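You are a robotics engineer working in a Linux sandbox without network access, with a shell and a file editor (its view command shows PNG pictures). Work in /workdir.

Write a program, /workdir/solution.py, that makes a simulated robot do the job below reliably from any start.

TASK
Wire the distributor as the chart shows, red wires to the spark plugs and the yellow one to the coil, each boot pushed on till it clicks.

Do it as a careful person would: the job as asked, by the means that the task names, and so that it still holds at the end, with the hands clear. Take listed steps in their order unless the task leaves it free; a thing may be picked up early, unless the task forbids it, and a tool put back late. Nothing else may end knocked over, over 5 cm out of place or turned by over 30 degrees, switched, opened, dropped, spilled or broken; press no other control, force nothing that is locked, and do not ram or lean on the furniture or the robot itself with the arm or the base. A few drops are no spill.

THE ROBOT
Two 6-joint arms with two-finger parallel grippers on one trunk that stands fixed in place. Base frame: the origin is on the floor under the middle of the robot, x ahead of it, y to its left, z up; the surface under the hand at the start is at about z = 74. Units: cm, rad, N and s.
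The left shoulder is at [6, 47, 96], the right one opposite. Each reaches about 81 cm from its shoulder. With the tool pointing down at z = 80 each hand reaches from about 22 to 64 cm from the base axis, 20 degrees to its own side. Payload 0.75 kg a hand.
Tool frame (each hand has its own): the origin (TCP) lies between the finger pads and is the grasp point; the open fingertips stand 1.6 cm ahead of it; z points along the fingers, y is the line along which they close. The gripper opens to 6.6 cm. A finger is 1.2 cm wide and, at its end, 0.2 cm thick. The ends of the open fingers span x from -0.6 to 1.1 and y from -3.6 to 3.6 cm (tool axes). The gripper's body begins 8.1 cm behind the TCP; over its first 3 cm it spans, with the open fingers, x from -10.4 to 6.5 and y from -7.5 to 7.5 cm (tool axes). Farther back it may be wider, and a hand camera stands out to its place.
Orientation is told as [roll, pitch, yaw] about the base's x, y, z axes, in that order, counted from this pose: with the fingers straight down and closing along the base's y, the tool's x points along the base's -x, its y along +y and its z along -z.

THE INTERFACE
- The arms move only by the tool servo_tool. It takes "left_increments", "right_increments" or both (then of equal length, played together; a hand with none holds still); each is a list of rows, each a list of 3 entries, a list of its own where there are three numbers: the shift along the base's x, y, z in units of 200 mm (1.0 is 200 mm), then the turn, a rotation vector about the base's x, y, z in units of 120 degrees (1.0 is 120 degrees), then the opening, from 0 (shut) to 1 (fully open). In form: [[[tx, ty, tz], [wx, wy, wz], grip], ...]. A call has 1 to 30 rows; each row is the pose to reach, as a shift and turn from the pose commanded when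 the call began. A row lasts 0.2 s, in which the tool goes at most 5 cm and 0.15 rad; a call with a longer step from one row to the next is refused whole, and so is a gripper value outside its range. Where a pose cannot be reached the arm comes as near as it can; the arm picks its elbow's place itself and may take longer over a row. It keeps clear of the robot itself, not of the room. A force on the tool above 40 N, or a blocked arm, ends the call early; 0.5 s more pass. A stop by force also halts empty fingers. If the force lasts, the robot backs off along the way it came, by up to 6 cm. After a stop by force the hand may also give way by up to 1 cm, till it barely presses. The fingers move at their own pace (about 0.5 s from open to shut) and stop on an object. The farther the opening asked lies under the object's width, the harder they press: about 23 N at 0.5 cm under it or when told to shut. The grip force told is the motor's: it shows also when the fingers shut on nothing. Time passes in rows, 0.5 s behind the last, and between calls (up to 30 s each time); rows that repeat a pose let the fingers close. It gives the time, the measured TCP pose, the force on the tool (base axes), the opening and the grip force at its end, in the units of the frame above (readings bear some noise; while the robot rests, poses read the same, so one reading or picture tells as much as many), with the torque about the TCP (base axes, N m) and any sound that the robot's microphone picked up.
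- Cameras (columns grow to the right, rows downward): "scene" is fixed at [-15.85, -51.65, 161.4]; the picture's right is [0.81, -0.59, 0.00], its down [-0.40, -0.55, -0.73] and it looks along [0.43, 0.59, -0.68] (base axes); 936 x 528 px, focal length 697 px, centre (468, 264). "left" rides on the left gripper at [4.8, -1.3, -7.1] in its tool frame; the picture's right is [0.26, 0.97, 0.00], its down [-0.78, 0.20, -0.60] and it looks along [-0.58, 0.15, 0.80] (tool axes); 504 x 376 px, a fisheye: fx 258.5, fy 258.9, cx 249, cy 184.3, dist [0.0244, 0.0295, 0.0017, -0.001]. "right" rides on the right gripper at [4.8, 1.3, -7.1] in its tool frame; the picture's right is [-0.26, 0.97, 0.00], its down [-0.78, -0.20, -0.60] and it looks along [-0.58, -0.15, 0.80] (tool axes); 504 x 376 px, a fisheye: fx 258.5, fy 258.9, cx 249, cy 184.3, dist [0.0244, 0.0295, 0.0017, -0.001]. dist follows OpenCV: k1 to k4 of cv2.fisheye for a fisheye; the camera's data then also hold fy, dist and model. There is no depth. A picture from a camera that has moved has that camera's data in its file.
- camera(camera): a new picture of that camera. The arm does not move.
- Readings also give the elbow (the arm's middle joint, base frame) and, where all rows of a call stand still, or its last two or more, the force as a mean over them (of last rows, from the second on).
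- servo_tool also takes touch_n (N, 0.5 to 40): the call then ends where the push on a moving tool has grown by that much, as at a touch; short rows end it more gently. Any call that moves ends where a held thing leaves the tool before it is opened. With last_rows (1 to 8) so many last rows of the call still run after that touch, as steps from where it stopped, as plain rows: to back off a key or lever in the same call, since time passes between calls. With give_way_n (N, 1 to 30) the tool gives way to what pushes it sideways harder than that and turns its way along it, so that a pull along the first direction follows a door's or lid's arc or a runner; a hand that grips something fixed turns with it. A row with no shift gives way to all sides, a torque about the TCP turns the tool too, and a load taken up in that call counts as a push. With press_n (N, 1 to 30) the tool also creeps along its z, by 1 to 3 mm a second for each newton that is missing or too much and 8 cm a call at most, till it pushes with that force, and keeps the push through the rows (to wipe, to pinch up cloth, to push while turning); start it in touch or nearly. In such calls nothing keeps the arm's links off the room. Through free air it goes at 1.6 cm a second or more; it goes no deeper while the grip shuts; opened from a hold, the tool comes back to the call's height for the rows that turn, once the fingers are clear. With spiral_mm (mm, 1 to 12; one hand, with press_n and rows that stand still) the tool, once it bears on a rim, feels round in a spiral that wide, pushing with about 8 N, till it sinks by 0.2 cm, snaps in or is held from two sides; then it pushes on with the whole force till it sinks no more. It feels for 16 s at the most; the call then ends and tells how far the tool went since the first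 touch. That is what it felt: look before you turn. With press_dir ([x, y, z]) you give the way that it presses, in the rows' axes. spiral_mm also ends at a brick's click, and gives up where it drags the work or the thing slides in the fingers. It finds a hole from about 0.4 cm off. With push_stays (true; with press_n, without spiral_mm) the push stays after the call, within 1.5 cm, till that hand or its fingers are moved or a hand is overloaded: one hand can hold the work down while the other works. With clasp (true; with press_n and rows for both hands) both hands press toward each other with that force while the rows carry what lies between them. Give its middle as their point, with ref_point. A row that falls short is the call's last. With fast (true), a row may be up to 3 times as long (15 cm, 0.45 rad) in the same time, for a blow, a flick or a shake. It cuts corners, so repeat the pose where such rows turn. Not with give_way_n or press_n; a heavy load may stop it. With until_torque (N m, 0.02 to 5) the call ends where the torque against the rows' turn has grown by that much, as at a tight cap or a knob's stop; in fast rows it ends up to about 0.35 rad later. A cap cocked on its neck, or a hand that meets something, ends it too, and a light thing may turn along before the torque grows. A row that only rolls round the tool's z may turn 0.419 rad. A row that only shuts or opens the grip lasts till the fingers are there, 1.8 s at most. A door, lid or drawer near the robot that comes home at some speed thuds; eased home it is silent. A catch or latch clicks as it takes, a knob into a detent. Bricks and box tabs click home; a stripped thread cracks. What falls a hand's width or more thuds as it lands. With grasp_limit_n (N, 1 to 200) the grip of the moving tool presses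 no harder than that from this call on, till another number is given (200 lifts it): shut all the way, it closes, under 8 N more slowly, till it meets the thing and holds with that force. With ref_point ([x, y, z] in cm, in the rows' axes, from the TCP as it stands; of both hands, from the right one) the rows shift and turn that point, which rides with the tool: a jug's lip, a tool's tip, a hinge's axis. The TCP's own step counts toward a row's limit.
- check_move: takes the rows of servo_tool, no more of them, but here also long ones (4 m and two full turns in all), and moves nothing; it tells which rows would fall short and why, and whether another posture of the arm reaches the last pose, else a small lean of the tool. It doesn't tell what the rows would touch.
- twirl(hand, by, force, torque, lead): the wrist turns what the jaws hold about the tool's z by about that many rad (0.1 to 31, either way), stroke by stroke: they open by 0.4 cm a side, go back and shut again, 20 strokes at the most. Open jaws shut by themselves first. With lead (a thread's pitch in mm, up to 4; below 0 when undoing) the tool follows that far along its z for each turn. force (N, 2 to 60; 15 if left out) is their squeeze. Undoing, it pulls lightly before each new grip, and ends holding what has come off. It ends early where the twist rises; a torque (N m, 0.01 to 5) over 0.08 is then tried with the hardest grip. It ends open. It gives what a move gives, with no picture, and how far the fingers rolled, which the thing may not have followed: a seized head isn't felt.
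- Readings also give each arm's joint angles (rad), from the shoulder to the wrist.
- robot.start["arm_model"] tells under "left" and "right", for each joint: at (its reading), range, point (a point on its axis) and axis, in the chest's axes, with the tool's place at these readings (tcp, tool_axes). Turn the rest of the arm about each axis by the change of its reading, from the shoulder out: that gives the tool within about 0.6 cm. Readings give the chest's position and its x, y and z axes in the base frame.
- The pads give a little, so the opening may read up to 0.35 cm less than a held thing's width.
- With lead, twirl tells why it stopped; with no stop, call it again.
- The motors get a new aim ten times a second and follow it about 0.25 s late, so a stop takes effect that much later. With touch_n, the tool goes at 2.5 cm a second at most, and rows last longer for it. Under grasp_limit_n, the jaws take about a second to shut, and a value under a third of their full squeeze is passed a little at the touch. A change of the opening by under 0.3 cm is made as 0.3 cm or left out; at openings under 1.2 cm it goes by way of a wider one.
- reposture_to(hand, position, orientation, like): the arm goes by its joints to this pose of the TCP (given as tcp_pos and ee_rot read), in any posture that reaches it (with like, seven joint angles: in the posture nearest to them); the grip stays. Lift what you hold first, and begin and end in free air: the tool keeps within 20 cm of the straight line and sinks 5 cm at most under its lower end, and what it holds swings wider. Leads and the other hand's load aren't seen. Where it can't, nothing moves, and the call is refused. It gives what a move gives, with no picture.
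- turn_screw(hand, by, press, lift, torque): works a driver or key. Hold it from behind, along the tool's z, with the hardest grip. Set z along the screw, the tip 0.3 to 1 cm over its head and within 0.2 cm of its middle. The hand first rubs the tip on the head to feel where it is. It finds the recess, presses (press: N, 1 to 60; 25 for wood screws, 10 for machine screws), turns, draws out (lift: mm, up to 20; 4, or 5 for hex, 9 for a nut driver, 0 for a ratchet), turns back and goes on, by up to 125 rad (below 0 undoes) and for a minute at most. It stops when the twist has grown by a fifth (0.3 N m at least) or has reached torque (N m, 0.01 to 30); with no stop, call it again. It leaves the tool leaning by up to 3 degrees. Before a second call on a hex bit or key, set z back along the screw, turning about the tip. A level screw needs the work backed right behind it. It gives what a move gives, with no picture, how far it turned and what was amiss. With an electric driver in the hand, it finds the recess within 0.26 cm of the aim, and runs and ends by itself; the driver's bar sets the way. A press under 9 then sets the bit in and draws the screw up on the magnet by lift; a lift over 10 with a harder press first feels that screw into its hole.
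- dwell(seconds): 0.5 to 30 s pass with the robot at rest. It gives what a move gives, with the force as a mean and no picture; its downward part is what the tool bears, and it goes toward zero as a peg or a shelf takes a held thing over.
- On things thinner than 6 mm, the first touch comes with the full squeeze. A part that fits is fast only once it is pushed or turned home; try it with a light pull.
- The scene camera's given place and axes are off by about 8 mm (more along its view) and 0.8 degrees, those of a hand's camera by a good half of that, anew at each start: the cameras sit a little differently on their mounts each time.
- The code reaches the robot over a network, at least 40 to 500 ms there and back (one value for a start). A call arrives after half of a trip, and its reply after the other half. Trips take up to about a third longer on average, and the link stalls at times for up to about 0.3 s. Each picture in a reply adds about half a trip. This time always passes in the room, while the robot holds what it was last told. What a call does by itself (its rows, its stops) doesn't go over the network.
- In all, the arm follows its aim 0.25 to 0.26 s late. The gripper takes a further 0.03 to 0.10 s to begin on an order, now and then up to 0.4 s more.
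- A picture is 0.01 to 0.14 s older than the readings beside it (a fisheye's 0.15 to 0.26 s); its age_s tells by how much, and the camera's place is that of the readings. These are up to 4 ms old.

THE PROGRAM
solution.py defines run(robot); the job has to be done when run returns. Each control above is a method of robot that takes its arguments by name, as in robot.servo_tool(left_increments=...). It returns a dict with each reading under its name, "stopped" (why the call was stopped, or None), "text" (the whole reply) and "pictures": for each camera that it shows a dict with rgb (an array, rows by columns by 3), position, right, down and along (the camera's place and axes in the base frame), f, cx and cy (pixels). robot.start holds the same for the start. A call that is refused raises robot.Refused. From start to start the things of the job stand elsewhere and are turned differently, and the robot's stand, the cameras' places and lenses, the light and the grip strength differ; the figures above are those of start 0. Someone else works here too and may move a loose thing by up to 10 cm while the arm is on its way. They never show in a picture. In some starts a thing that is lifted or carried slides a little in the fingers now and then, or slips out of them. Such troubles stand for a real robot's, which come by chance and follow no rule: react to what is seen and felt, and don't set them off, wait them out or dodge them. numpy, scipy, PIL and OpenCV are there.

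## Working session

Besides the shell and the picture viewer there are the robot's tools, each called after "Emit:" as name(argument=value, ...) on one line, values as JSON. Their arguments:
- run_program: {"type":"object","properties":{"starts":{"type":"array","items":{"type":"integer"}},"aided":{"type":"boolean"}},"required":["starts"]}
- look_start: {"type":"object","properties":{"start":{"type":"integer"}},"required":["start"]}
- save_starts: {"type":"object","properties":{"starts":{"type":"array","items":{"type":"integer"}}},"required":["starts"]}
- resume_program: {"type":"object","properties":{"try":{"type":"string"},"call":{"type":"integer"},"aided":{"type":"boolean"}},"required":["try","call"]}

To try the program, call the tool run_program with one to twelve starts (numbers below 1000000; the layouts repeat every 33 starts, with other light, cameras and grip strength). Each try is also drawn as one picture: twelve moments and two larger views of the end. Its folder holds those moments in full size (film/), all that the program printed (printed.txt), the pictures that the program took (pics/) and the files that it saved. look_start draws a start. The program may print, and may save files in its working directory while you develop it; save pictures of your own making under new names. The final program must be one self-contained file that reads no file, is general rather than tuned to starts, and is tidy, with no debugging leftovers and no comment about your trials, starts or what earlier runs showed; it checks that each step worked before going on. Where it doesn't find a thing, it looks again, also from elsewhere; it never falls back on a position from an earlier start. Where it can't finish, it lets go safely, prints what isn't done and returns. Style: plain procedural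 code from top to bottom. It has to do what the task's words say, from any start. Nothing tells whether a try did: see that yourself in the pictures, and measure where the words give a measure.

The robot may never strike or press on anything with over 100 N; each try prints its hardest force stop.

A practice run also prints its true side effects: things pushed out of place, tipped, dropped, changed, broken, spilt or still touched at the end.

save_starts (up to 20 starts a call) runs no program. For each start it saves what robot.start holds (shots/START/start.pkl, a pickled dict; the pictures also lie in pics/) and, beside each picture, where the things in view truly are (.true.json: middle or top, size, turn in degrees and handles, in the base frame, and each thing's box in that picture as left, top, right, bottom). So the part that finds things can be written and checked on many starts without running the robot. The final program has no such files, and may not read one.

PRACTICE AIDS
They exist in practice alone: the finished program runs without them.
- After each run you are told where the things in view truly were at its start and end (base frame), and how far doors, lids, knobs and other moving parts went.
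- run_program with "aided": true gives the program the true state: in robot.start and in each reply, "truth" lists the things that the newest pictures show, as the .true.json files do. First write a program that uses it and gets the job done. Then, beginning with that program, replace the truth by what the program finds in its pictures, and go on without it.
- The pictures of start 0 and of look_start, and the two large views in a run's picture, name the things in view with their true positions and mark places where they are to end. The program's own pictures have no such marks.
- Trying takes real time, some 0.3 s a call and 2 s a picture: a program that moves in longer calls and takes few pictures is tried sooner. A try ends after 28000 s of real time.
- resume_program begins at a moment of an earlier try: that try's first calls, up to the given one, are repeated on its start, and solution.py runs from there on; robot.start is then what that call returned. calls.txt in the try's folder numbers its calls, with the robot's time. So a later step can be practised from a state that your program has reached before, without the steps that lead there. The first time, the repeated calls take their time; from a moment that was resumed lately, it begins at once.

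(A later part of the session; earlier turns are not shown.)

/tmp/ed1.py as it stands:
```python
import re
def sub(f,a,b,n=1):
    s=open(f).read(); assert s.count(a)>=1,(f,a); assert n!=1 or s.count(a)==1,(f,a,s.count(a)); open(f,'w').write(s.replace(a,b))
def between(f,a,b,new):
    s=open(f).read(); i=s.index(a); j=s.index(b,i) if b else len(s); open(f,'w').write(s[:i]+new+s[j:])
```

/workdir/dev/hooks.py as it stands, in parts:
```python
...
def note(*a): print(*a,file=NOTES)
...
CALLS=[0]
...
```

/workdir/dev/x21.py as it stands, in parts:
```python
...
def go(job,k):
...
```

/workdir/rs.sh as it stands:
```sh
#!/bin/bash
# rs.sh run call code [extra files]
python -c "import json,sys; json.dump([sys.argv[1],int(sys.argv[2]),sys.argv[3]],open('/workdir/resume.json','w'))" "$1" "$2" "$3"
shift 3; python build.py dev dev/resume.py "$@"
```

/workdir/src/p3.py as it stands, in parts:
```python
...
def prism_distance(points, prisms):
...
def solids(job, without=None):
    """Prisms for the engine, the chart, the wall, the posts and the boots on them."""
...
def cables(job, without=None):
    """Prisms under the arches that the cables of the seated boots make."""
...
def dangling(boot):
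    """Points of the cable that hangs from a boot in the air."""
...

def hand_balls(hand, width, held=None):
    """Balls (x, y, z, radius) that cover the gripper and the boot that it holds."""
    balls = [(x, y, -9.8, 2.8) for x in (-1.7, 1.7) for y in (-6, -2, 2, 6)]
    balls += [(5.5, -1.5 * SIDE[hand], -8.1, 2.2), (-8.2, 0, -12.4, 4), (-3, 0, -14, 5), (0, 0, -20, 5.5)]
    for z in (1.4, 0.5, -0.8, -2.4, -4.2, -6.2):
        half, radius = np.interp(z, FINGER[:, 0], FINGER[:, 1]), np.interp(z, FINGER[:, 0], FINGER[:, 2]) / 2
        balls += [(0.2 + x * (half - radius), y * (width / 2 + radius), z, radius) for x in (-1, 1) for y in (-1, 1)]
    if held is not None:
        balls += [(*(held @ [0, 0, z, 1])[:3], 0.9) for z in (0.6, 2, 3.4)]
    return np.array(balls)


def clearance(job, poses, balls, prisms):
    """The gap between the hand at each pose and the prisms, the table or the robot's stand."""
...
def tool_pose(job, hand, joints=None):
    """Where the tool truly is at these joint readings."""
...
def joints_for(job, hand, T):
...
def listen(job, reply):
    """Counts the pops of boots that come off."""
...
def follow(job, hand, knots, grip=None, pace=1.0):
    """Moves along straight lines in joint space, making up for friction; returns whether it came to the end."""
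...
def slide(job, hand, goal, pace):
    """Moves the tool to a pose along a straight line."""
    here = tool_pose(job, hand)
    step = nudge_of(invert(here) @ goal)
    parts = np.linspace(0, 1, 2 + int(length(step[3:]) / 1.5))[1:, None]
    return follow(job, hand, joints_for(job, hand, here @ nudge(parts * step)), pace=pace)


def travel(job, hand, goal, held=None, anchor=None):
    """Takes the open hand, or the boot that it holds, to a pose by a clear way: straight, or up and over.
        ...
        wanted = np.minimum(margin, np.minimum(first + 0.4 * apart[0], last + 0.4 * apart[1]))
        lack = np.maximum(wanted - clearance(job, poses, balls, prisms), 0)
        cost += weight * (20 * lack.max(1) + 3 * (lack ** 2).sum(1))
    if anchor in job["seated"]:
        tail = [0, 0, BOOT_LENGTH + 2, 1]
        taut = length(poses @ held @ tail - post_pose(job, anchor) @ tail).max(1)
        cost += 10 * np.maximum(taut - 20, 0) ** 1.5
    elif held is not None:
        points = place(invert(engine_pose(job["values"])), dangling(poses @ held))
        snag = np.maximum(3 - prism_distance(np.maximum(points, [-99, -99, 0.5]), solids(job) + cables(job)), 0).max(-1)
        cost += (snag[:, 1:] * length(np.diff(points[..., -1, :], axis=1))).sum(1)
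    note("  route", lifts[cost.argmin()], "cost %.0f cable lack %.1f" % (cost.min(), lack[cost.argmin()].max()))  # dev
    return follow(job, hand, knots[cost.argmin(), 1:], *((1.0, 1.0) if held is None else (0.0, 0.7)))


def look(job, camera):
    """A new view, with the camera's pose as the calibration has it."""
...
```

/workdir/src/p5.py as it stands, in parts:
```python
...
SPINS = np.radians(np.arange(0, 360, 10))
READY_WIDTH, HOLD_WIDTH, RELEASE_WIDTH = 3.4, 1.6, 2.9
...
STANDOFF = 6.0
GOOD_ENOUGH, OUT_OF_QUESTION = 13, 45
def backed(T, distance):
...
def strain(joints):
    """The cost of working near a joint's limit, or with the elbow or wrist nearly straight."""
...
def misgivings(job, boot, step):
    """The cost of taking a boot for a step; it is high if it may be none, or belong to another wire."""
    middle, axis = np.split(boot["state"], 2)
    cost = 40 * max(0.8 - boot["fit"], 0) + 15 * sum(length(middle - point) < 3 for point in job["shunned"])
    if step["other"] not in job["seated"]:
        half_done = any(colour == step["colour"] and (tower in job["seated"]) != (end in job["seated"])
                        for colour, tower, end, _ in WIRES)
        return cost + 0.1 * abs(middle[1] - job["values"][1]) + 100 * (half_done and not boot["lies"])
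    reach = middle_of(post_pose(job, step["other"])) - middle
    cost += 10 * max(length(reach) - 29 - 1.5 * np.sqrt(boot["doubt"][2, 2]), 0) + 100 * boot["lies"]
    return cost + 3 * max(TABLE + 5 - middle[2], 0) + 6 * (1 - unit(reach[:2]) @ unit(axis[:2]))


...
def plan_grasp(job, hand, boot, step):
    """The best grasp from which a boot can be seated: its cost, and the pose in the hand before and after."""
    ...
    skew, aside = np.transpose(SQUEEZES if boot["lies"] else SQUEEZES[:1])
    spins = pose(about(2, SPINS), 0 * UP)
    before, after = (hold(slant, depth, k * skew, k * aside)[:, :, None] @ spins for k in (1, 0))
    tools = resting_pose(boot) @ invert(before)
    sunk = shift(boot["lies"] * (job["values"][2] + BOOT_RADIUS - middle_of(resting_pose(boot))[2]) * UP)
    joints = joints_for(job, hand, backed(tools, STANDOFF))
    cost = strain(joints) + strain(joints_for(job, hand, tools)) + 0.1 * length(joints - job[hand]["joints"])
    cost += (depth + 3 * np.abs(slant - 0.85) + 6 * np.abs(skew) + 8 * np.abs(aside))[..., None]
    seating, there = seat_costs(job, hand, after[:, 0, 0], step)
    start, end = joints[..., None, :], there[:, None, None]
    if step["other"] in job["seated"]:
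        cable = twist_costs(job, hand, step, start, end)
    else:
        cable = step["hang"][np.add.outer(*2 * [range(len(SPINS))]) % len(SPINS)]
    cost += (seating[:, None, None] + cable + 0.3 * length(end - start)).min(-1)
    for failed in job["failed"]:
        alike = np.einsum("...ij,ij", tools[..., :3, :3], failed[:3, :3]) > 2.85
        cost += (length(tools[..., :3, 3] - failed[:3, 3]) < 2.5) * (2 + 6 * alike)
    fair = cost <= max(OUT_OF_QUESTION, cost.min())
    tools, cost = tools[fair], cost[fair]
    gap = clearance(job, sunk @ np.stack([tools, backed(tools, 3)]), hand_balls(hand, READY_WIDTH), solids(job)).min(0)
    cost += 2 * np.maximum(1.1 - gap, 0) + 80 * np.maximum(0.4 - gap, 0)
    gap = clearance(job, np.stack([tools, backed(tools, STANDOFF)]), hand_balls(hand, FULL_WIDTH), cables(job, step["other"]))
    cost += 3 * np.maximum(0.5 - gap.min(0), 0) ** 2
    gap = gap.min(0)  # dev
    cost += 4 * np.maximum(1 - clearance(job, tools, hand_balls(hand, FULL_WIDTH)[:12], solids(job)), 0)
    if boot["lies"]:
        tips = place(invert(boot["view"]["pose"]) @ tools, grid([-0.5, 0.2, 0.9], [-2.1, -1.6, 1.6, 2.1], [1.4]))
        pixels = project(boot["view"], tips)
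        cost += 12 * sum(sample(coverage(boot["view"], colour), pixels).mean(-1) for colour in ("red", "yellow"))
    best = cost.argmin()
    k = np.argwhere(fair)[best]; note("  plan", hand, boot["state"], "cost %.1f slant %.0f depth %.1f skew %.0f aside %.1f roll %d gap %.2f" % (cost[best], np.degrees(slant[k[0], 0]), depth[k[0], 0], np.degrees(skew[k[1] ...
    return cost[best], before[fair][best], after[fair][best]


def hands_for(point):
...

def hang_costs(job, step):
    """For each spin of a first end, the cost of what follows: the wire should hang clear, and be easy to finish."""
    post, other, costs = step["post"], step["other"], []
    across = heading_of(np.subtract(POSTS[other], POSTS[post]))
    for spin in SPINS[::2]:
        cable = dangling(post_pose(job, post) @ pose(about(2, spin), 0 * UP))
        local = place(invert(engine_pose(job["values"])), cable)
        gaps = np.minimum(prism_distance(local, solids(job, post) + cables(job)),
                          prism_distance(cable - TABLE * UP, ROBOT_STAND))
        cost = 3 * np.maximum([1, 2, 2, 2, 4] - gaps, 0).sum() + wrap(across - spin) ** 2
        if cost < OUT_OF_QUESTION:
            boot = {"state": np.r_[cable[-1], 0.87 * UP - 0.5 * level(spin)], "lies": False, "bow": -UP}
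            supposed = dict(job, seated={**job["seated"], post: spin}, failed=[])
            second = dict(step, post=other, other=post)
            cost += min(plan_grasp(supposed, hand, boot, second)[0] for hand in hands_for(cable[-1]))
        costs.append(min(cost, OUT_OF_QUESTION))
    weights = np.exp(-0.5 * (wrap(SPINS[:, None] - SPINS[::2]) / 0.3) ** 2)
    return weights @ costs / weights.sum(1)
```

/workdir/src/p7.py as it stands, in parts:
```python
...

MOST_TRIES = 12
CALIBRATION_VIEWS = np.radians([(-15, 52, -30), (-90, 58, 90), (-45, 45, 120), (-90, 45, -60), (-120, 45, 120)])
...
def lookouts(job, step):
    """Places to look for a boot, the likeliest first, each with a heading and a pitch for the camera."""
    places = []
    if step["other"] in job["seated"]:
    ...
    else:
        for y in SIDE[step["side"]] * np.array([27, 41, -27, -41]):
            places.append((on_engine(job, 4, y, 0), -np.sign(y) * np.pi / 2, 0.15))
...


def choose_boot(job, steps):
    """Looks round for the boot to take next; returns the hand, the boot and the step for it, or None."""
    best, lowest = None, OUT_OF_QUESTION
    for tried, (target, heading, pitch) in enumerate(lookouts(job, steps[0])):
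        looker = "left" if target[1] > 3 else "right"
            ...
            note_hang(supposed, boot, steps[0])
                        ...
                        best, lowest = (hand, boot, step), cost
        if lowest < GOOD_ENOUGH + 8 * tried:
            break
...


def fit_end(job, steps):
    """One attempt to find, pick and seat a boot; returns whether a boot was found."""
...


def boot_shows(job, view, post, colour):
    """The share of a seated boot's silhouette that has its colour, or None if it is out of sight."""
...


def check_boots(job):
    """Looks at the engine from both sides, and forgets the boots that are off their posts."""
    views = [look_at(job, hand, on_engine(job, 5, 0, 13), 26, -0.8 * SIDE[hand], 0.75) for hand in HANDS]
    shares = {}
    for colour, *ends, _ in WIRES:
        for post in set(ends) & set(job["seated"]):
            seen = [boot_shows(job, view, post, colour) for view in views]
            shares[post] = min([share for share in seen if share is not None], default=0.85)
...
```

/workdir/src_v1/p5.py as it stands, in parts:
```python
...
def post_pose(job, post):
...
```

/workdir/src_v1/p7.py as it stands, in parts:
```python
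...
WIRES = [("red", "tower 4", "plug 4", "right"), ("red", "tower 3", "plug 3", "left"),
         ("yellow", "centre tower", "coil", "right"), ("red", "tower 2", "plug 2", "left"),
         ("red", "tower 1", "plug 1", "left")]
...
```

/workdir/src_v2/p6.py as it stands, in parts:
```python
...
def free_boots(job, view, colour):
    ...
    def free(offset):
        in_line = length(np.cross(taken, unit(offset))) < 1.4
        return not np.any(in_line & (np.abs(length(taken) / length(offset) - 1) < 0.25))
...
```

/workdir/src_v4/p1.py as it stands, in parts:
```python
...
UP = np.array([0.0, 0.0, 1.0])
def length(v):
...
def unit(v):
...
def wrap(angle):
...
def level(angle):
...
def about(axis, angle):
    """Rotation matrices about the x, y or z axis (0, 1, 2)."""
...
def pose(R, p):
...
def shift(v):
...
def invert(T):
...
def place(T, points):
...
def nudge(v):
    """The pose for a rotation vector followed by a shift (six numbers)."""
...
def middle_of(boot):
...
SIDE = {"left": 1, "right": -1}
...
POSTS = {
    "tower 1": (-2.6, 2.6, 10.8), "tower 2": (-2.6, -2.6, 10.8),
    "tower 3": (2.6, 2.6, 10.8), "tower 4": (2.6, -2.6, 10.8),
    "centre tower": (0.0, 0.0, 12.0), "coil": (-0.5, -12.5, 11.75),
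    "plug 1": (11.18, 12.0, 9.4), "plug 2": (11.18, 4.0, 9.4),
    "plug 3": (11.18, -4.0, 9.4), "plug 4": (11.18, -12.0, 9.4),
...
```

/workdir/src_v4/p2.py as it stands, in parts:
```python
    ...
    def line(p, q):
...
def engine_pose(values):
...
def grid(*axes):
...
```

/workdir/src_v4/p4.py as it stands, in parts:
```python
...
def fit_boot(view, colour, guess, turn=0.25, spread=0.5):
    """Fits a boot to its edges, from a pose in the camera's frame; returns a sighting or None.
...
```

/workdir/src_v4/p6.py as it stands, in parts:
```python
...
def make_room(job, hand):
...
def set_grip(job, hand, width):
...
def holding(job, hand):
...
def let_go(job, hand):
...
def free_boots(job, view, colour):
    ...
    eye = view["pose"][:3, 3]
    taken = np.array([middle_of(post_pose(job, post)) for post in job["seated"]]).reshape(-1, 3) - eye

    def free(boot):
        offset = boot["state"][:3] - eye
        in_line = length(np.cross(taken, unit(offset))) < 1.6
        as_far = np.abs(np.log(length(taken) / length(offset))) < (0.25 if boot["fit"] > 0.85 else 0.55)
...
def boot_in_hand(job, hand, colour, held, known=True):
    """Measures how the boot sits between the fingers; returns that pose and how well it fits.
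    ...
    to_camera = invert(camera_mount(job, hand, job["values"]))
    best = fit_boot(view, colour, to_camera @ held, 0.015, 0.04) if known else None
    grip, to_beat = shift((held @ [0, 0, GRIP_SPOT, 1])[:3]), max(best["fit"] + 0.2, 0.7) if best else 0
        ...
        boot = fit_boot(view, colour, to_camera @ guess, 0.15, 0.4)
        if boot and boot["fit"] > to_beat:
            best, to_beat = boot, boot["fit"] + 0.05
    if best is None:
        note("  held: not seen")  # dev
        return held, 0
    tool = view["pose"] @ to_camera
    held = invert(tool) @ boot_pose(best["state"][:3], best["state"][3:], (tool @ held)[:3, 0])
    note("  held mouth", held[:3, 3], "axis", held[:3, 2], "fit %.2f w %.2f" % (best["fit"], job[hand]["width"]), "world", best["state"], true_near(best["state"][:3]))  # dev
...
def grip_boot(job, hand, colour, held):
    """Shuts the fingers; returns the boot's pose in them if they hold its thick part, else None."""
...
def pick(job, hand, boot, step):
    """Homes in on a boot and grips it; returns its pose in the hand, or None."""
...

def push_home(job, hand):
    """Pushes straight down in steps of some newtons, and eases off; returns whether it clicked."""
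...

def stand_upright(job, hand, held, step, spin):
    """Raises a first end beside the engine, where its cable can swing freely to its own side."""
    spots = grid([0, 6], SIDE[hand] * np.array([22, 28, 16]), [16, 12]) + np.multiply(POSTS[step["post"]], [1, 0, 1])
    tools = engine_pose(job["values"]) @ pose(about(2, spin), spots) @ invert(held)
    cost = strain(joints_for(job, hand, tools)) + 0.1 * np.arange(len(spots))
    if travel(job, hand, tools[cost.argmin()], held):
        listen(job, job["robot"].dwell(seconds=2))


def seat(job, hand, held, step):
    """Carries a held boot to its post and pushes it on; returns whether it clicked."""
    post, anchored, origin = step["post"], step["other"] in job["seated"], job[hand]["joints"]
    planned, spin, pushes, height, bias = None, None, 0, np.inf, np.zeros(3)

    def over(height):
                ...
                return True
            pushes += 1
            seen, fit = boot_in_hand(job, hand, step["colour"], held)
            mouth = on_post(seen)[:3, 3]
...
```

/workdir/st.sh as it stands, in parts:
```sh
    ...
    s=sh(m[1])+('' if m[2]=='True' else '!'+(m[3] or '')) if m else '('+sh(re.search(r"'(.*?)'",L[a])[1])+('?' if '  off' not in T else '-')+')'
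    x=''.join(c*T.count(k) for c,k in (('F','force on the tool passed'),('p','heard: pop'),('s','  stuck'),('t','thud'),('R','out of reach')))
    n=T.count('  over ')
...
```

```bash
cd /workdir; cat > /tmp/e3.py <<'EOF'
exec(open('/tmp/ed1.py').read())
p='src/p3.py'
sub(p,'''def hand_balls(''','''def snag(job, boots):
    """How far the cable that dangles from a boot comes within 3 cm of something."""
    points = np.maximum(place(invert(engine_pose(job["values"])), dangling(boots)), [-99, -99, 0.5])
    return np.maximum(3 - prism_distance(points, solids(job) + cables(job)), 0).max(-1)


def hand_balls(''')
between(p,'''        points = place(invert(engine_pose(job["values"])), dangling(poses @ held))''','''    note("  route"''','''        ends = dangling(poses @ held)[..., -1, :]
        cost += (snag(job, poses @ held)[:, 1:] * length(np.diff(ends, axis=1))).sum(1)
''')
sub(p,'''    """Moves the tool to a pose along a straight line."""''','''    """Moves the tool to a pose along a straight line; returns whether nothing held it up."""''')
sub(p,'''    return follow(job, hand, joints_for(job, hand, here @ nudge(parts * step)), pace=pace)
''','''    played = follow(job, hand, joints_for(job, hand, here @ nudge(parts * step)), pace=pace)
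    return played and length((tool_pose(job, hand) - goal)[:3, 3]) < 0.6
''')
p='src/p5.py'
between(p,'''    cost = 40 * max(0.8''','''    reach = middle_of''','''    cost = 100 * max(0.85 - boot["fit"], 0) + 15 * sum(length(middle - point) < 3 for point in job["shunned"])
    if step["other"] not in job["seated"]:
        half_done = any(colour == step["colour"] and (tower in job["seated"]) != (end in job["seated"])
                        for colour, tower, end, _ in WIRES)
        out = SIDE[step["side"]] * (middle[1] - job["values"][1])
        return cost + 0.1 * abs(out) + 20 * (out < 0) + (not boot["lies"]) * (100 if half_done else 12)
''')
sub(p,'''    seating, there = seat_costs''','''    cost += 30 * np.maximum(-before[..., 2, 0] - 0.3, 0)
    seating, there = seat_costs''')
p='src/p6.py'
sub(p,'''    taken = np.array([middle_of(post_pose(job, post)) for post in job["seated"]]).reshape(-1, 3) - eye
''','''    taken = np.array([post_pose(job, post)[:3, 3] + z * UP for post in job["seated"] for z in (1, 2.5, 4, 5.5)])
    taken = taken.reshape(-1, 3) - eye
''')
sub(p,'unit(offset))) < 1.6','unit(offset))) < 1.4')
sub(p,'''        if boot and boot["fit"] > to_beat:
            best, to_beat = boot, boot["fit"] + 0.05
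''','''        score = boot["fit"] - 0.25 * known * length(boot["state"][3:] - (tool @ held)[:3, 2]) if boot else 0
        if score > to_beat:
            best, to_beat = boot, score + 0.05
''')
sub(p,'''    tool = view["pose"] @ to_camera
    held = invert''','''    held = invert''')
sub(p,'''    best = fit_boot(view, colour, to_camera @ held, 0.015''','''    tool = view["pose"] @ to_camera
    best = fit_boot(view, colour, to_camera @ held, 0.015''')
between(p,'def stand_upright','def seat(','''def stand_upright(job, hand, held, step, spin):
    """Raises a first end beside the engine, and leans it to the side to which its cable is to swing."""
    x, y, z, lean = grid([0, 6, -5], SIDE[hand] * np.array([22, 28, 16, 34]), [16, 22, 12], [0.55, 0.3]).T
    spots = np.c_[x, y, z] + np.multiply(POSTS[step["post"]], [1, 0, 1])
    boots = engine_pose(job["values"]) @ pose(about(2, spin) @ about(1, lean), spots)
    tools = boots @ invert(held)
    cost = strain(joints_for(job, hand, tools)) + snag(job, boots) - 12 * lean + 0.05 * length(np.c_[x, y, 2 * (z - 16)])
    cost += 3 * np.maximum(3 - clearance(job, tools, hand_balls(hand, HOLD_WIDTH), solids(job) + cables(job)), 0)
    k = cost.argmin(); note("  upright", x[k], y[k], z[k], lean[k], "cost %.1f snag %.1f" % (cost[k], snag(job, boots)[k]))  # dev
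    if travel(job, hand, tools[cost.argmin()], held):
        listen(job, job["robot"].dwell(seconds=1.5))


''')
sub(p,'''            pushes += 1
''','''            pushes, planned = pushes + 1, None
''')
sub(p,'''def push_home(''','''def pull_off(job, hand, step, before, after):
    """Grips the boot on a step's post and pulls it off; returns its pose in the hand, or None."""
    def grasp(distance):
        return backed(post_pose(job, post) @ pose(about(2, job["seated"][post]), 0 * UP) @ invert(before), distance)

    post = step["post"]
    make_room(job, hand)
    if not travel(job, hand, grasp(STANDOFF)):
        return None
    set_grip(job, hand, READY_WIDTH)
    arrived = all(look(job, hand) and slide(job, hand, grasp(distance), 0.5) for distance in (STANDOFF, 3, 0, 0))
    held = grip_boot(job, hand, step["colour"], after) if arrived else None
    if held is not None:
        slide(job, hand, shift(5 * UP) @ tool_pose(job, hand), 0.3)
        if job["pops"]:
            job["pops"] -= 1
            del job["seated"][post]
            held = boot_in_hand(job, hand, step["colour"], held, known=False)[0]
            if holding(job, hand):
                return held
    let_go(job, hand)
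    return None


def push_home(''')
p='src/p7.py'
sub(p,'np.array([27, 41, -27, -41])','np.array([21, 35, -21, -35])')
sub(p,'''    best, lowest = None, OUT_OF_QUESTION
''','''    best, lowest = None, 25 if steps[0]["other"] in job["seated"] else OUT_OF_QUESTION
''')
sub(p,'GOOD_ENOUGH + 8 * tried:','GOOD_ENOUGH + 10 * tried and best:')
between(p,'def fit_end','def boot_shows','''def put_on(job, hand, held, step):
    """Seats a held boot, or else takes it back to where it was; then lets go."""
    origin = tool_pose(job, hand)
    seated = seat(job, hand, held, step)
    if not seated and holding(job, hand):
        job["failed"].append(origin)
        travel(job, hand, shift(0.6 * UP) @ origin, held, step["other"])
    job["lost"] = [] if holding(job, hand) else [tool_pose(job, hand)[:3, 3]]
    let_go(job, hand)
    note("=== result", step["post"], seated, "lost" * len(job["lost"]))  # dev
    look(job, "scene")  # dev


def fit_end(job, steps):
    """One attempt to find, pick and seat a boot; returns whether a boot was found."""
    note("=== step", [step["post"] for step in steps], "call", CALLS[0])  # dev
    choice = choose_boot(job, steps)
    if choice is None:
        return False
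    hand, boot, step = choice
    held = pick(job, hand, boot, step)
    if held is not None:
        put_on(job, hand, held, step)
    return True


def rehang(job, step):
    """Takes a wire's first end off again and seats it turned, so that its second end hangs within reach."""
    post, hangs = step["other"], job["seated"][step["other"]]
    note("=== step rehang", [post], "call", CALLS[0])  # dev
    bare = dict(job, seated={name: spin for name, spin in job["seated"].items() if name != post}, failed=[])
    step = dict(step, post=post, other=step["post"])
    step["hang"] = hang_costs(bare, step) + 6 * np.maximum(1 - np.abs(wrap(SPINS - hangs)) / 0.6, 0)
    boot = {"state": np.r_[middle_of(post_pose(job, post)), UP], "lies": False, "bow": level(hangs + job["values"][3])}
    plans = {hand: plan_grasp(bare, hand, boot, step) for hand in hands_for(boot["state"])}
    hand = min(plans, key=lambda hand: plans[hand][0])
    held = pull_off(job, hand, step, *plans[hand][1:]) if plans[hand][0] < OUT_OF_QUESTION else None
    if held is not None:
        put_on(job, hand, held, step)


''')
sub(p,'''            check_boots(job)


def run''','''            check_boots(job)
        if len(steps) == 1 and stage == (wire, set(job["seated"])) and (not found or len(job["failed"]) > 2):
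            rehang(job, steps[0])
            stage = None


def run''')
sub(p,'MOST_TRIES = 12','MOST_TRIES = 14')
EOF
python /tmp/e3.py; ./st.sh 020 | sort -n | cut -c1-260; grep -n "=== step" runs/020_start3/notes.txt | head -5;  grep -n "=== step" runs/020_start18/notes.txt | head -5
```

```text
1 T3 P3 (T4-)[@336] T4 P4 C K T2 P2 T1 P1 | 360
2 T3 P3 T4 (P4-)[@446] P4 K C (T2-)[@786] (T2-)[@828] (T2-)[FF@853] (T2-)[@928] T2 P2 T1 P1 | 431
3 P3 T3 T4 (P4-)[FF@414] (P4?)[@496] (P4-)[R@558] (P4?)[@622] (P4?)[@682] K C T2 P2 T1 P1 | 439
5 T3 P3 (T4-)[@323] T4 P4 K C T2 P2 P1 T1 | 374
7 P3 T3 T4 P4 K C T2 (P2-)[@803] (P2-)[FF@844] (P2-)[@872] (P2-)[@924] (P2-)[@951] (P2-)[@977] (P2-)[FF@1047] (P2-)[FFp@1139] (T3-)[@1174] (T3-)[@1195] (T3-)[@1222] (T3-)[@1270] T3![p@1304] (T3-)[@1387] (T3-)[@1438] T3 (T4?)[@1526] (T4?)[@1579] (T4?)[@1635] (T
9 P3[s6@119] T3 (T4-)[@404] T4 P4 K C T2 P2 T1 P1 | 385
11 T3 P3 T4 P4 K C T2 P2 T1 (P1-)[@1009] (P1-)[@1029] (P1?)[@1061] (P1?)[@1121] (P1-)[FF@1173] (P1?)[@1223] | 420
13 T3 P3 T4[6@349] (P4?)[@466] (P4?)[@517] (P4?)[@570] (P4?)[@623] C K (T2-)[@923] (T2-)[@950] T2 P2 T1 P1 | 444
15 T3 P3 T4![sss10@351] T4[7@548] P4 C[6@809] K T2 P2 T1 P1 | 473
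17 T3 P3 P4 T4 K C T2 P2 T1 P1 | 345
18 T3 P3 T4 (P4-)[@430] (P4-)[@493] (P4-)[@530] P4 K C P2 (T2-)[@1033] T2[pss22@1072] (T3-)[@1348] (T3-)[FF@1393] (T3-)[@1426] (T3-)[@1459] (T3-)[@1500] (T3-)[@1545] (T3?)[@1594] (T3?)[@1648] (T1?)[@1735] (T1?)[@1787] (T1?)[@1838] (T1-)[@1892] (T1?)[@1951] | 6
23 T3 P3 T4 P4 K C T2 P2 T1![@909] (T1-)[@979] (T1-)[@1025] T1 P1 | 423
111:=== step ['tower 3', 'plug 3'] call 34
198:=== step ['tower 3'] call 66
327:=== step ['tower 4', 'plug 4'] call 95
414:=== step ['plug 4'] call 126
496:=== step ['plug 4'] call 161
110:=== step ['tower 3', 'plug 3'] call 34
205:=== step ['plug 3'] call 67
331:=== step ['tower 4', 'plug 4'] call 96
430:=== step ['plug 4'] call 132
493:=== step ['plug 4'] call 158
```

```bash
cd /workdir; cat > /tmp/e4.py <<'EOF'
exec(open('/tmp/ed1.py').read())
p='src/p5.py'
sub(p,'''    cost += 30 * np.maximum(-before[..., 2, 0] - 0.3, 0)
''','')
sub(p,'''% len(SPINS)]
''','''% len(SPINS)]
        cost += 30 * np.maximum(-before[..., 2, 0] - 0.3, 0)
''')
EOF
python /tmp/e4.py; ./rs.sh 020_start3 126 "rehang(job,next_steps(job,WIRES[1])[0]); fit_end(job,next_steps(job,WIRES[1]))"
```

```text
(no output)
```

Emit:
resume_program(try="020_start3", call=126, aided=true)

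```text
start 3: the program ran to its end; ended at 401 s after 76 calls; force stops 0; side effects: none; picture: runs/022_start3/film.png
truly, at the start (base frame, cm): red plug wire middle [37.9, 40.7, 74.4]; red boot middle [22.9, 39.8, 74.9], turned -96.0 degrees; red boot middle [52.5, 36.8, 74.9], turned -96.0 degrees; red plug wire middle [36.0, 46.1, 74.4]; red boot middle [21.1, 44.0, 74.9], turned -91.0 degrees; red boot middle [50.9, 43.4, 74.9], turned -91.0 degrees; red plug wire middle [36.5, 55.3, 74.4]; red boot middle [21.4, 54.1, 74.9], turned -95.0 degrees; red boot middle [51.1, 51.7, 74.9], turned -95.0 degrees; red plug wire middle [44.2, -9.9, 74.4]; red boot middle [29.3, -7.8, 74.9], turned -89.0 degrees; red boot middle [59.1, -7.1, 74.9], turned -89.0 degrees; yellow coil wire middle [37.7, -21.4, 74.4]; yellow boot middle [22.9, -24.4, 74.9], turned -69.0 degrees; yellow boot middle [50.8, -13.9, 74.9], turned -69.0 degrees
truly, at the end (base frame, cm): red plug wire middle [37.8, 13.8, 94.5]; red boot middle [42.7, 11.0, 85.5], turned -37.0 degrees; red boot middle [34.0, 17.7, 87.0], turned 109.0 degrees; red plug wire middle [36.0, 46.3, 74.4]; red boot middle [21.1, 44.0, 74.9], turned -91.0 degrees; red boot middle [51.0, 44.0, 74.9], turned -90.0 degrees; red plug wire middle [36.5, 55.3, 74.4]; red boot middle [21.4, 54.1, 74.9], turned -95.0 degrees; red boot middle [51.1, 51.7, 74.9], turned -95.0 degrees; red plug wire middle [37.8, 6.9, 94.2]; red boot middle [34.1, 12.5, 86.9], turned -83.0 degrees; red boot middle [42.8, 3.0, 85.5], turned 144.0 degrees; yellow coil wire middle [37.7, -21.4, 74.4]; yellow boot middle [22.9, -24.4, 74.9], turned -69.0 degrees; yellow boot middle [50.8, -13.9, 74.9], turned -69.0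 degrees
```

```bash
cd /workdir; sed -n 1,90p runs/022_start3/notes.txt | grep -v miss | sed 's/  */ /g' | cut -c1-190
```

```text
=== step rehang ['tower 4'] call 127
 plan left [57.87 11.74 80.87 -0.5 0. 0.87] cost 407.0 slant 40 depth 1.0 skew 0 aside 0.0 roll 260 gap 2.82
 plan right [57.87 11.74 80.87 -0.5 0. 0.87] cost 636.3 slant 55 depth 1.0 skew 0 aside 0.0 roll 130 gap -0.34
 plan left [56.57 19.62 80.87 -0.47 -0.17 0.87] cost 333.4 slant 40 depth 1.0 skew 0 aside 0.0 roll 300 gap 4.40
 plan right [56.57 19.62 80.87 -0.47 -0.17 0.87] cost 872.1 slant 47 depth 0.3 skew 0 aside 0.0 roll 0 gap 5.18
 plan left [52.64 26.58 80.87 -0.38 -0.32 0.87] cost 307.9 slant 47 depth 0.3 skew 0 aside 0.0 roll 280 gap 3.68
 plan left [46.58 31.77 80.87 -0.25 -0.43 0.87] cost 86.5 slant 40 depth 0.7 skew 0 aside 0.0 roll 320 gap 4.51
 plan left [39.1 34.58 80.87 -0.09 -0.49 0.87] cost 36.4 slant 40 depth 0.3 skew 0 aside 0.0 roll 250 gap 3.49
 plan left [31.11 34.67 80.87 0.09 -0.49 0.87] cost 39.0 slant 40 depth 0.3 skew 0 aside 0.0 roll 250 gap 0.60
 plan left [23.58 32.01 80.87 0.25 -0.43 0.87] cost 153.8 slant 40 depth 1.0 skew 0 aside 0.0 roll 240 gap -0.88
 plan left [17.41 26.94 80.87 0.38 -0.32 0.87] cost 207.5 slant 40 depth 1.0 skew 0 aside 0.0 roll 130 gap -1.89
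 plan left [13.34 20.07 80.87 0.47 -0.17 0.87] cost 389.9 slant 40 depth 1.0 skew 0 aside 0.0 roll 70 gap -2.73
 plan left [11.87 12.21 80.87 0.5 -0. 0.87] cost 470.6 slant 40 depth 1.0 skew 0 aside 0.0 roll 0 gap -4.31
 plan right [11.87 12.21 80.87 0.5 -0. 0.87] cost 488.5 slant 40 depth 1.0 skew 0 aside 0.0 roll 350 gap -4.61
 plan left [13.18 4.33 80.87 0.47 0.17 0.87] cost 418.4 slant 40 depth 1.0 skew 0 aside 0.0 roll 100 gap -2.91
 plan right [13.18 4.33 80.87 0.47 0.17 0.87] cost 405.6 slant 40 depth 1.0 skew 0 aside 0.0 roll 290 gap -2.73
 plan left [17.1 -2.62 80.87 0.38 0.32 0.87] cost 308.6 slant 40 depth 1.0 skew 0 aside 0.0 roll 50 gap -3.30
 plan right [17.1 -2.62 80.87 0.38 0.32 0.87] cost 291.7 slant 63 depth 1.0 skew 0 aside 0.0 roll 250 gap -2.74
 plan left [23.17 -7.82 80.87 0.25 0.43 0.87] cost 13.5 slant 40 depth 1.0 skew 0 aside 0.0 roll 10 gap -0.23
 plan right [23.17 -7.82 80.87 0.25 0.43 0.87] cost 5.6 slant 47 depth 0.3 skew 0 aside 0.0 roll 340 gap 0.22
 plan left [ 30.64 -10.63 80.87 0.09 0.49 0.87] cost 3.2 slant 40 depth 0.3 skew 0 aside 0.0 roll 80 gap 1.30
 plan right [ 30.64 -10.63 80.87 0.09 0.49 0.87] cost 2.1 slant 40 depth 0.3 skew 0 aside 0.0 roll 60 gap 1.39
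 plan left [ 38.63 -10.72 80.87 -0.09 0.49 0.87] cost 10.3 slant 40 depth 1.0 skew 0 aside 0.0 roll 80 gap 4.17
 plan right [ 38.63 -10.72 80.87 -0.09 0.49 0.87] cost 1.6 slant 47 depth 0.3 skew 0 aside 0.0 roll 70 gap 3.72
 plan left [46.17 -8.06 80.87 -0.25 0.43 0.87] cost 69.3 slant 40 depth 0.3 skew 0 aside 0.0 roll 100 gap 3.71
 plan right [46.17 -8.06 80.87 -0.25 0.43 0.87] cost 1.2 slant 40 depth 0.3 skew 0 aside 0.0 roll 90 gap 3.65
 plan left [52.34 -2.99 80.87 -0.38 0.32 0.87] cost 276.2 slant 40 depth 1.0 skew 0 aside 0.0 roll 110 gap 4.21
 plan right [52.34 -2.99 80.87 -0.38 0.32 0.87] cost 2.1 slant 47 depth 0.3 skew 0 aside 0.0 roll 30 gap 4.35
 plan left [56.4 3.89 80.87 -0.47 0.17 0.87] cost 323.5 slant 40 depth 0.7 skew 0 aside 0.0 roll 280 gap 3.10
 plan right [56.4 3.89 80.87 -0.47 0.17 0.87] cost 171.0 slant 63 depth 1.0 skew 0 aside 0.0 roll 60 gap 4.33
 plan left [34.87 11.98 86.97 0. 0. 1. ] cost 8.8 slant 40 depth 1.0 skew 0 aside 0.0 roll 260 gap 1.66
 plan right [34.87 11.98 86.97 0. 0. 1. ] cost 6.8 slant 40 depth 0.7 skew 0 aside 0.0 roll 250 gap 1.22
 route [0 0 1] cost 23 cable lack 0.3
 cmd right 15 t 298.3 F [7.6, 17.7, -1.9] w 6.55 None 
 cmd right 2 t 299.6 F [4.5, 12.6, -2.8] w 3.34 None 
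track right blur 3.5 [477] [788] chi2 0.3
 cmd right 4 t 301.7 F [0.8, 2.7, 5.0] w 3.34 None 
track right blur 1.2 [485] [807] chi2 0.3
 cmd right 7 t 304.3 F [-7.8, -16.0, -0.1] w 3.34 None 
track right blur 2.5 [427] [770] chi2 0.1
 cmd right 7 t 306.9 F [-7.9, -18.1, 0.7] w 3.34 None 
track right blur 3.1 [280] [672] chi2 0.2
 cmd right 3 t 308.8 F [-5.4, -12.6, 1.8] w 3.34 None 
 cmd right 2 t 310.2 F [-6.5, -15.6, 3.2] w 1.57 None 
track right blur 1.9 [253] [562] chi2 0.1
 still None
 held mouth [1.32 0.13 1.75] axis [-0.69 -0.04 -0.73] fit 0.83 w 1.57 world [35.09 12.18 86.86 0.06 0.03 1. ] TRUE [34.1, 12.4, 86.9] y-52 t3
 TEXT 140 right joints allow a turn about the tool's z of: [2.793, -3.142] | heard: pop
 cmd right 11 t 313.7 F [0.6, 1.5, -8.2] w 1.57 None 
track right blur 2.5 [352] [676] chi2 0.2
 still None
 held mouth [1.32 0.13 1.53] axis [-0.67 -0.01 -0.75] fit 0.92 w 1.57 world [34.96 11.99 91.96 0.03 0.01 1. ] TRUE [34.1, 12.4, 91.9] y-52 t2
 seat tower 4 spin 280 cost 4.7 [ 1.26 0.82 0.96 -0.61 0.9 1. ] cable 3.5
 upright -5.0 -16.0 22.0 0.55 cost -5.3 snag 0.0
 route [0 0 0] cost 36 cable lack 0.0
 cmd right 19 t 318.7 F [5.1, 12.7, 0.9] w 1.57 None 
track scene blur 0.7 [544] [662] chi2 0.0
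 route [0 0 1] cost 36 cable lack 0.1
 cmd right 17 t 325.7 F [-6.6, -22.5, -1.2] w 1.57 None 
track right blur 3.7 [459] [864] chi2 0.1
 still 0.95
 held mouth [1.35 0.14 1.52] axis [-0.67 -0.02 -0.74] fit 0.95 w 1.57 world [34.88 12. 90.81 0.01 -0. 1. ] TRUE [34.1, 12.4, 90.7] y-82 t0
 over [-0.1 -0.02 3.92] lean [ 0.01 -0. ]
 cmd right 5 t 327.9 F [1.4, 5.3, 5.0] w 1.57 None 
track right blur 2.0 [401] [821] chi2 0.4
 still 1.0
 held mouth [1.34 0.13 1.52] axis [-0.67 -0.01 -0.74] fit 1.00 w 1.57 world [34.95 12.11 89.43 -0. 0. 1. ] TRUE [34.2, 12.5, 89.3] y-82 t1
 over [-0.01 0.08 2.56] lean [-0. 0.]
 cmd right 5 t 330.2 F [-0.9, 5.5, 8.0] w 1.57 None 
track right blur 2.3 [396] [822] chi2 0.2
 still 0.98
 held mouth [1.32 0.14 1.53] axis [-0.66 -0.01 -0.75] fit 0.98 w 1.57 world [34.93 12.04 87.98 -0. 0.01 1. ] TRUE [34.1, 12.5, 87.9] y-82 t1
 over [-0.05 -0.01 1.1 ] lean [-0. 0.]
 cmd right 4 t 332.2 F [-2.4, 5.4, 11.6] w 1.57 None 
 cmd right 1 t 333.2 F [-5.3, -6.7, 12.8] w 1.57 None 
 push [-0. 0. -0.02] [-5.3, -6.7, 12.8] TRUE [34.2, 12.5, 87.8] y-82 t3
 cmd right 1 t 334.1 F [-3.8, -5.6, 11.9] w 1.57 None 
 push [-0.04 -0.07 -0.37] [-3.8, -5.6, 11.9] TRUE [34.2, 12.5, 87.4] y-82 t3
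 cmd right 1 t 335.1 F [0.4, 9.0, 16.2] w 1.57 None 
```

View /workdir/runs/022_start3/film.png

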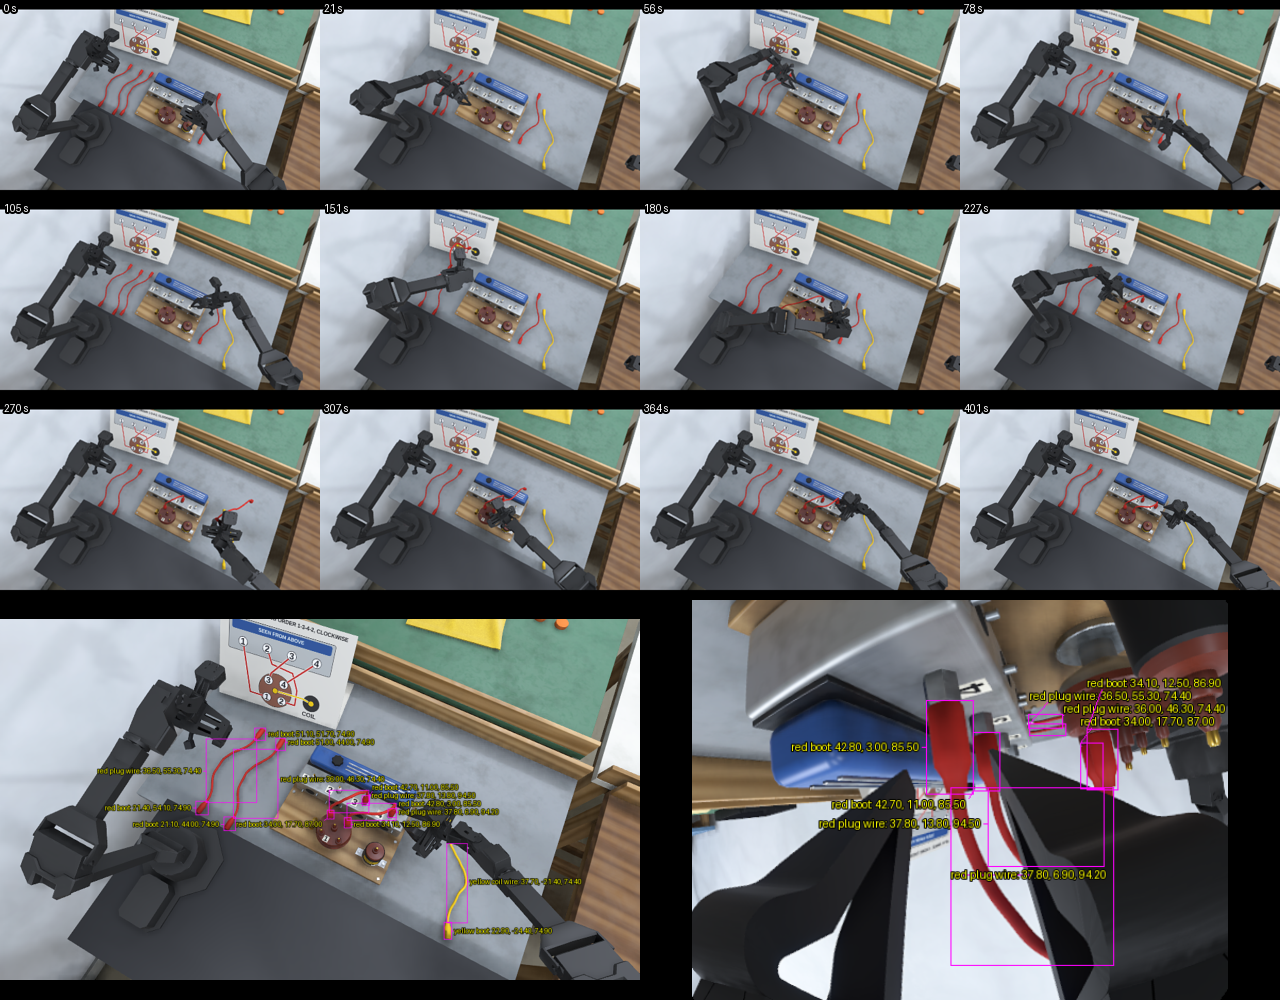

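```bash
cd /workdir; sed -i 's/def hang_costs(job, step):/def hang_costs(job, step):/' src/p5.py; python - <<'EOF'
exec(open('/tmp/ed1.py').read())
sub('/workdir/src/p5.py','''    k = np.argwhere(fair)[best]; note(''','''    k = np.argwhere(fair)[best]; "fit" in boot and note(''')
sub('/workdir/src/p7.py','''    hand = min(plans, key=lambda hand: plans[hand][0])
''','''    hand = min(plans, key=lambda hand: plans[hand][0])
    note("  plan", hand, "cost %.1f" % plans[hand][0])  # dev
''')
sub('/workdir/st.sh',"    x=''.join","    s=('re'+s if 'rehang' in L[a] else s)\n    x=''.join")
EOF
python build.py dev
```

```text
(no output)
```

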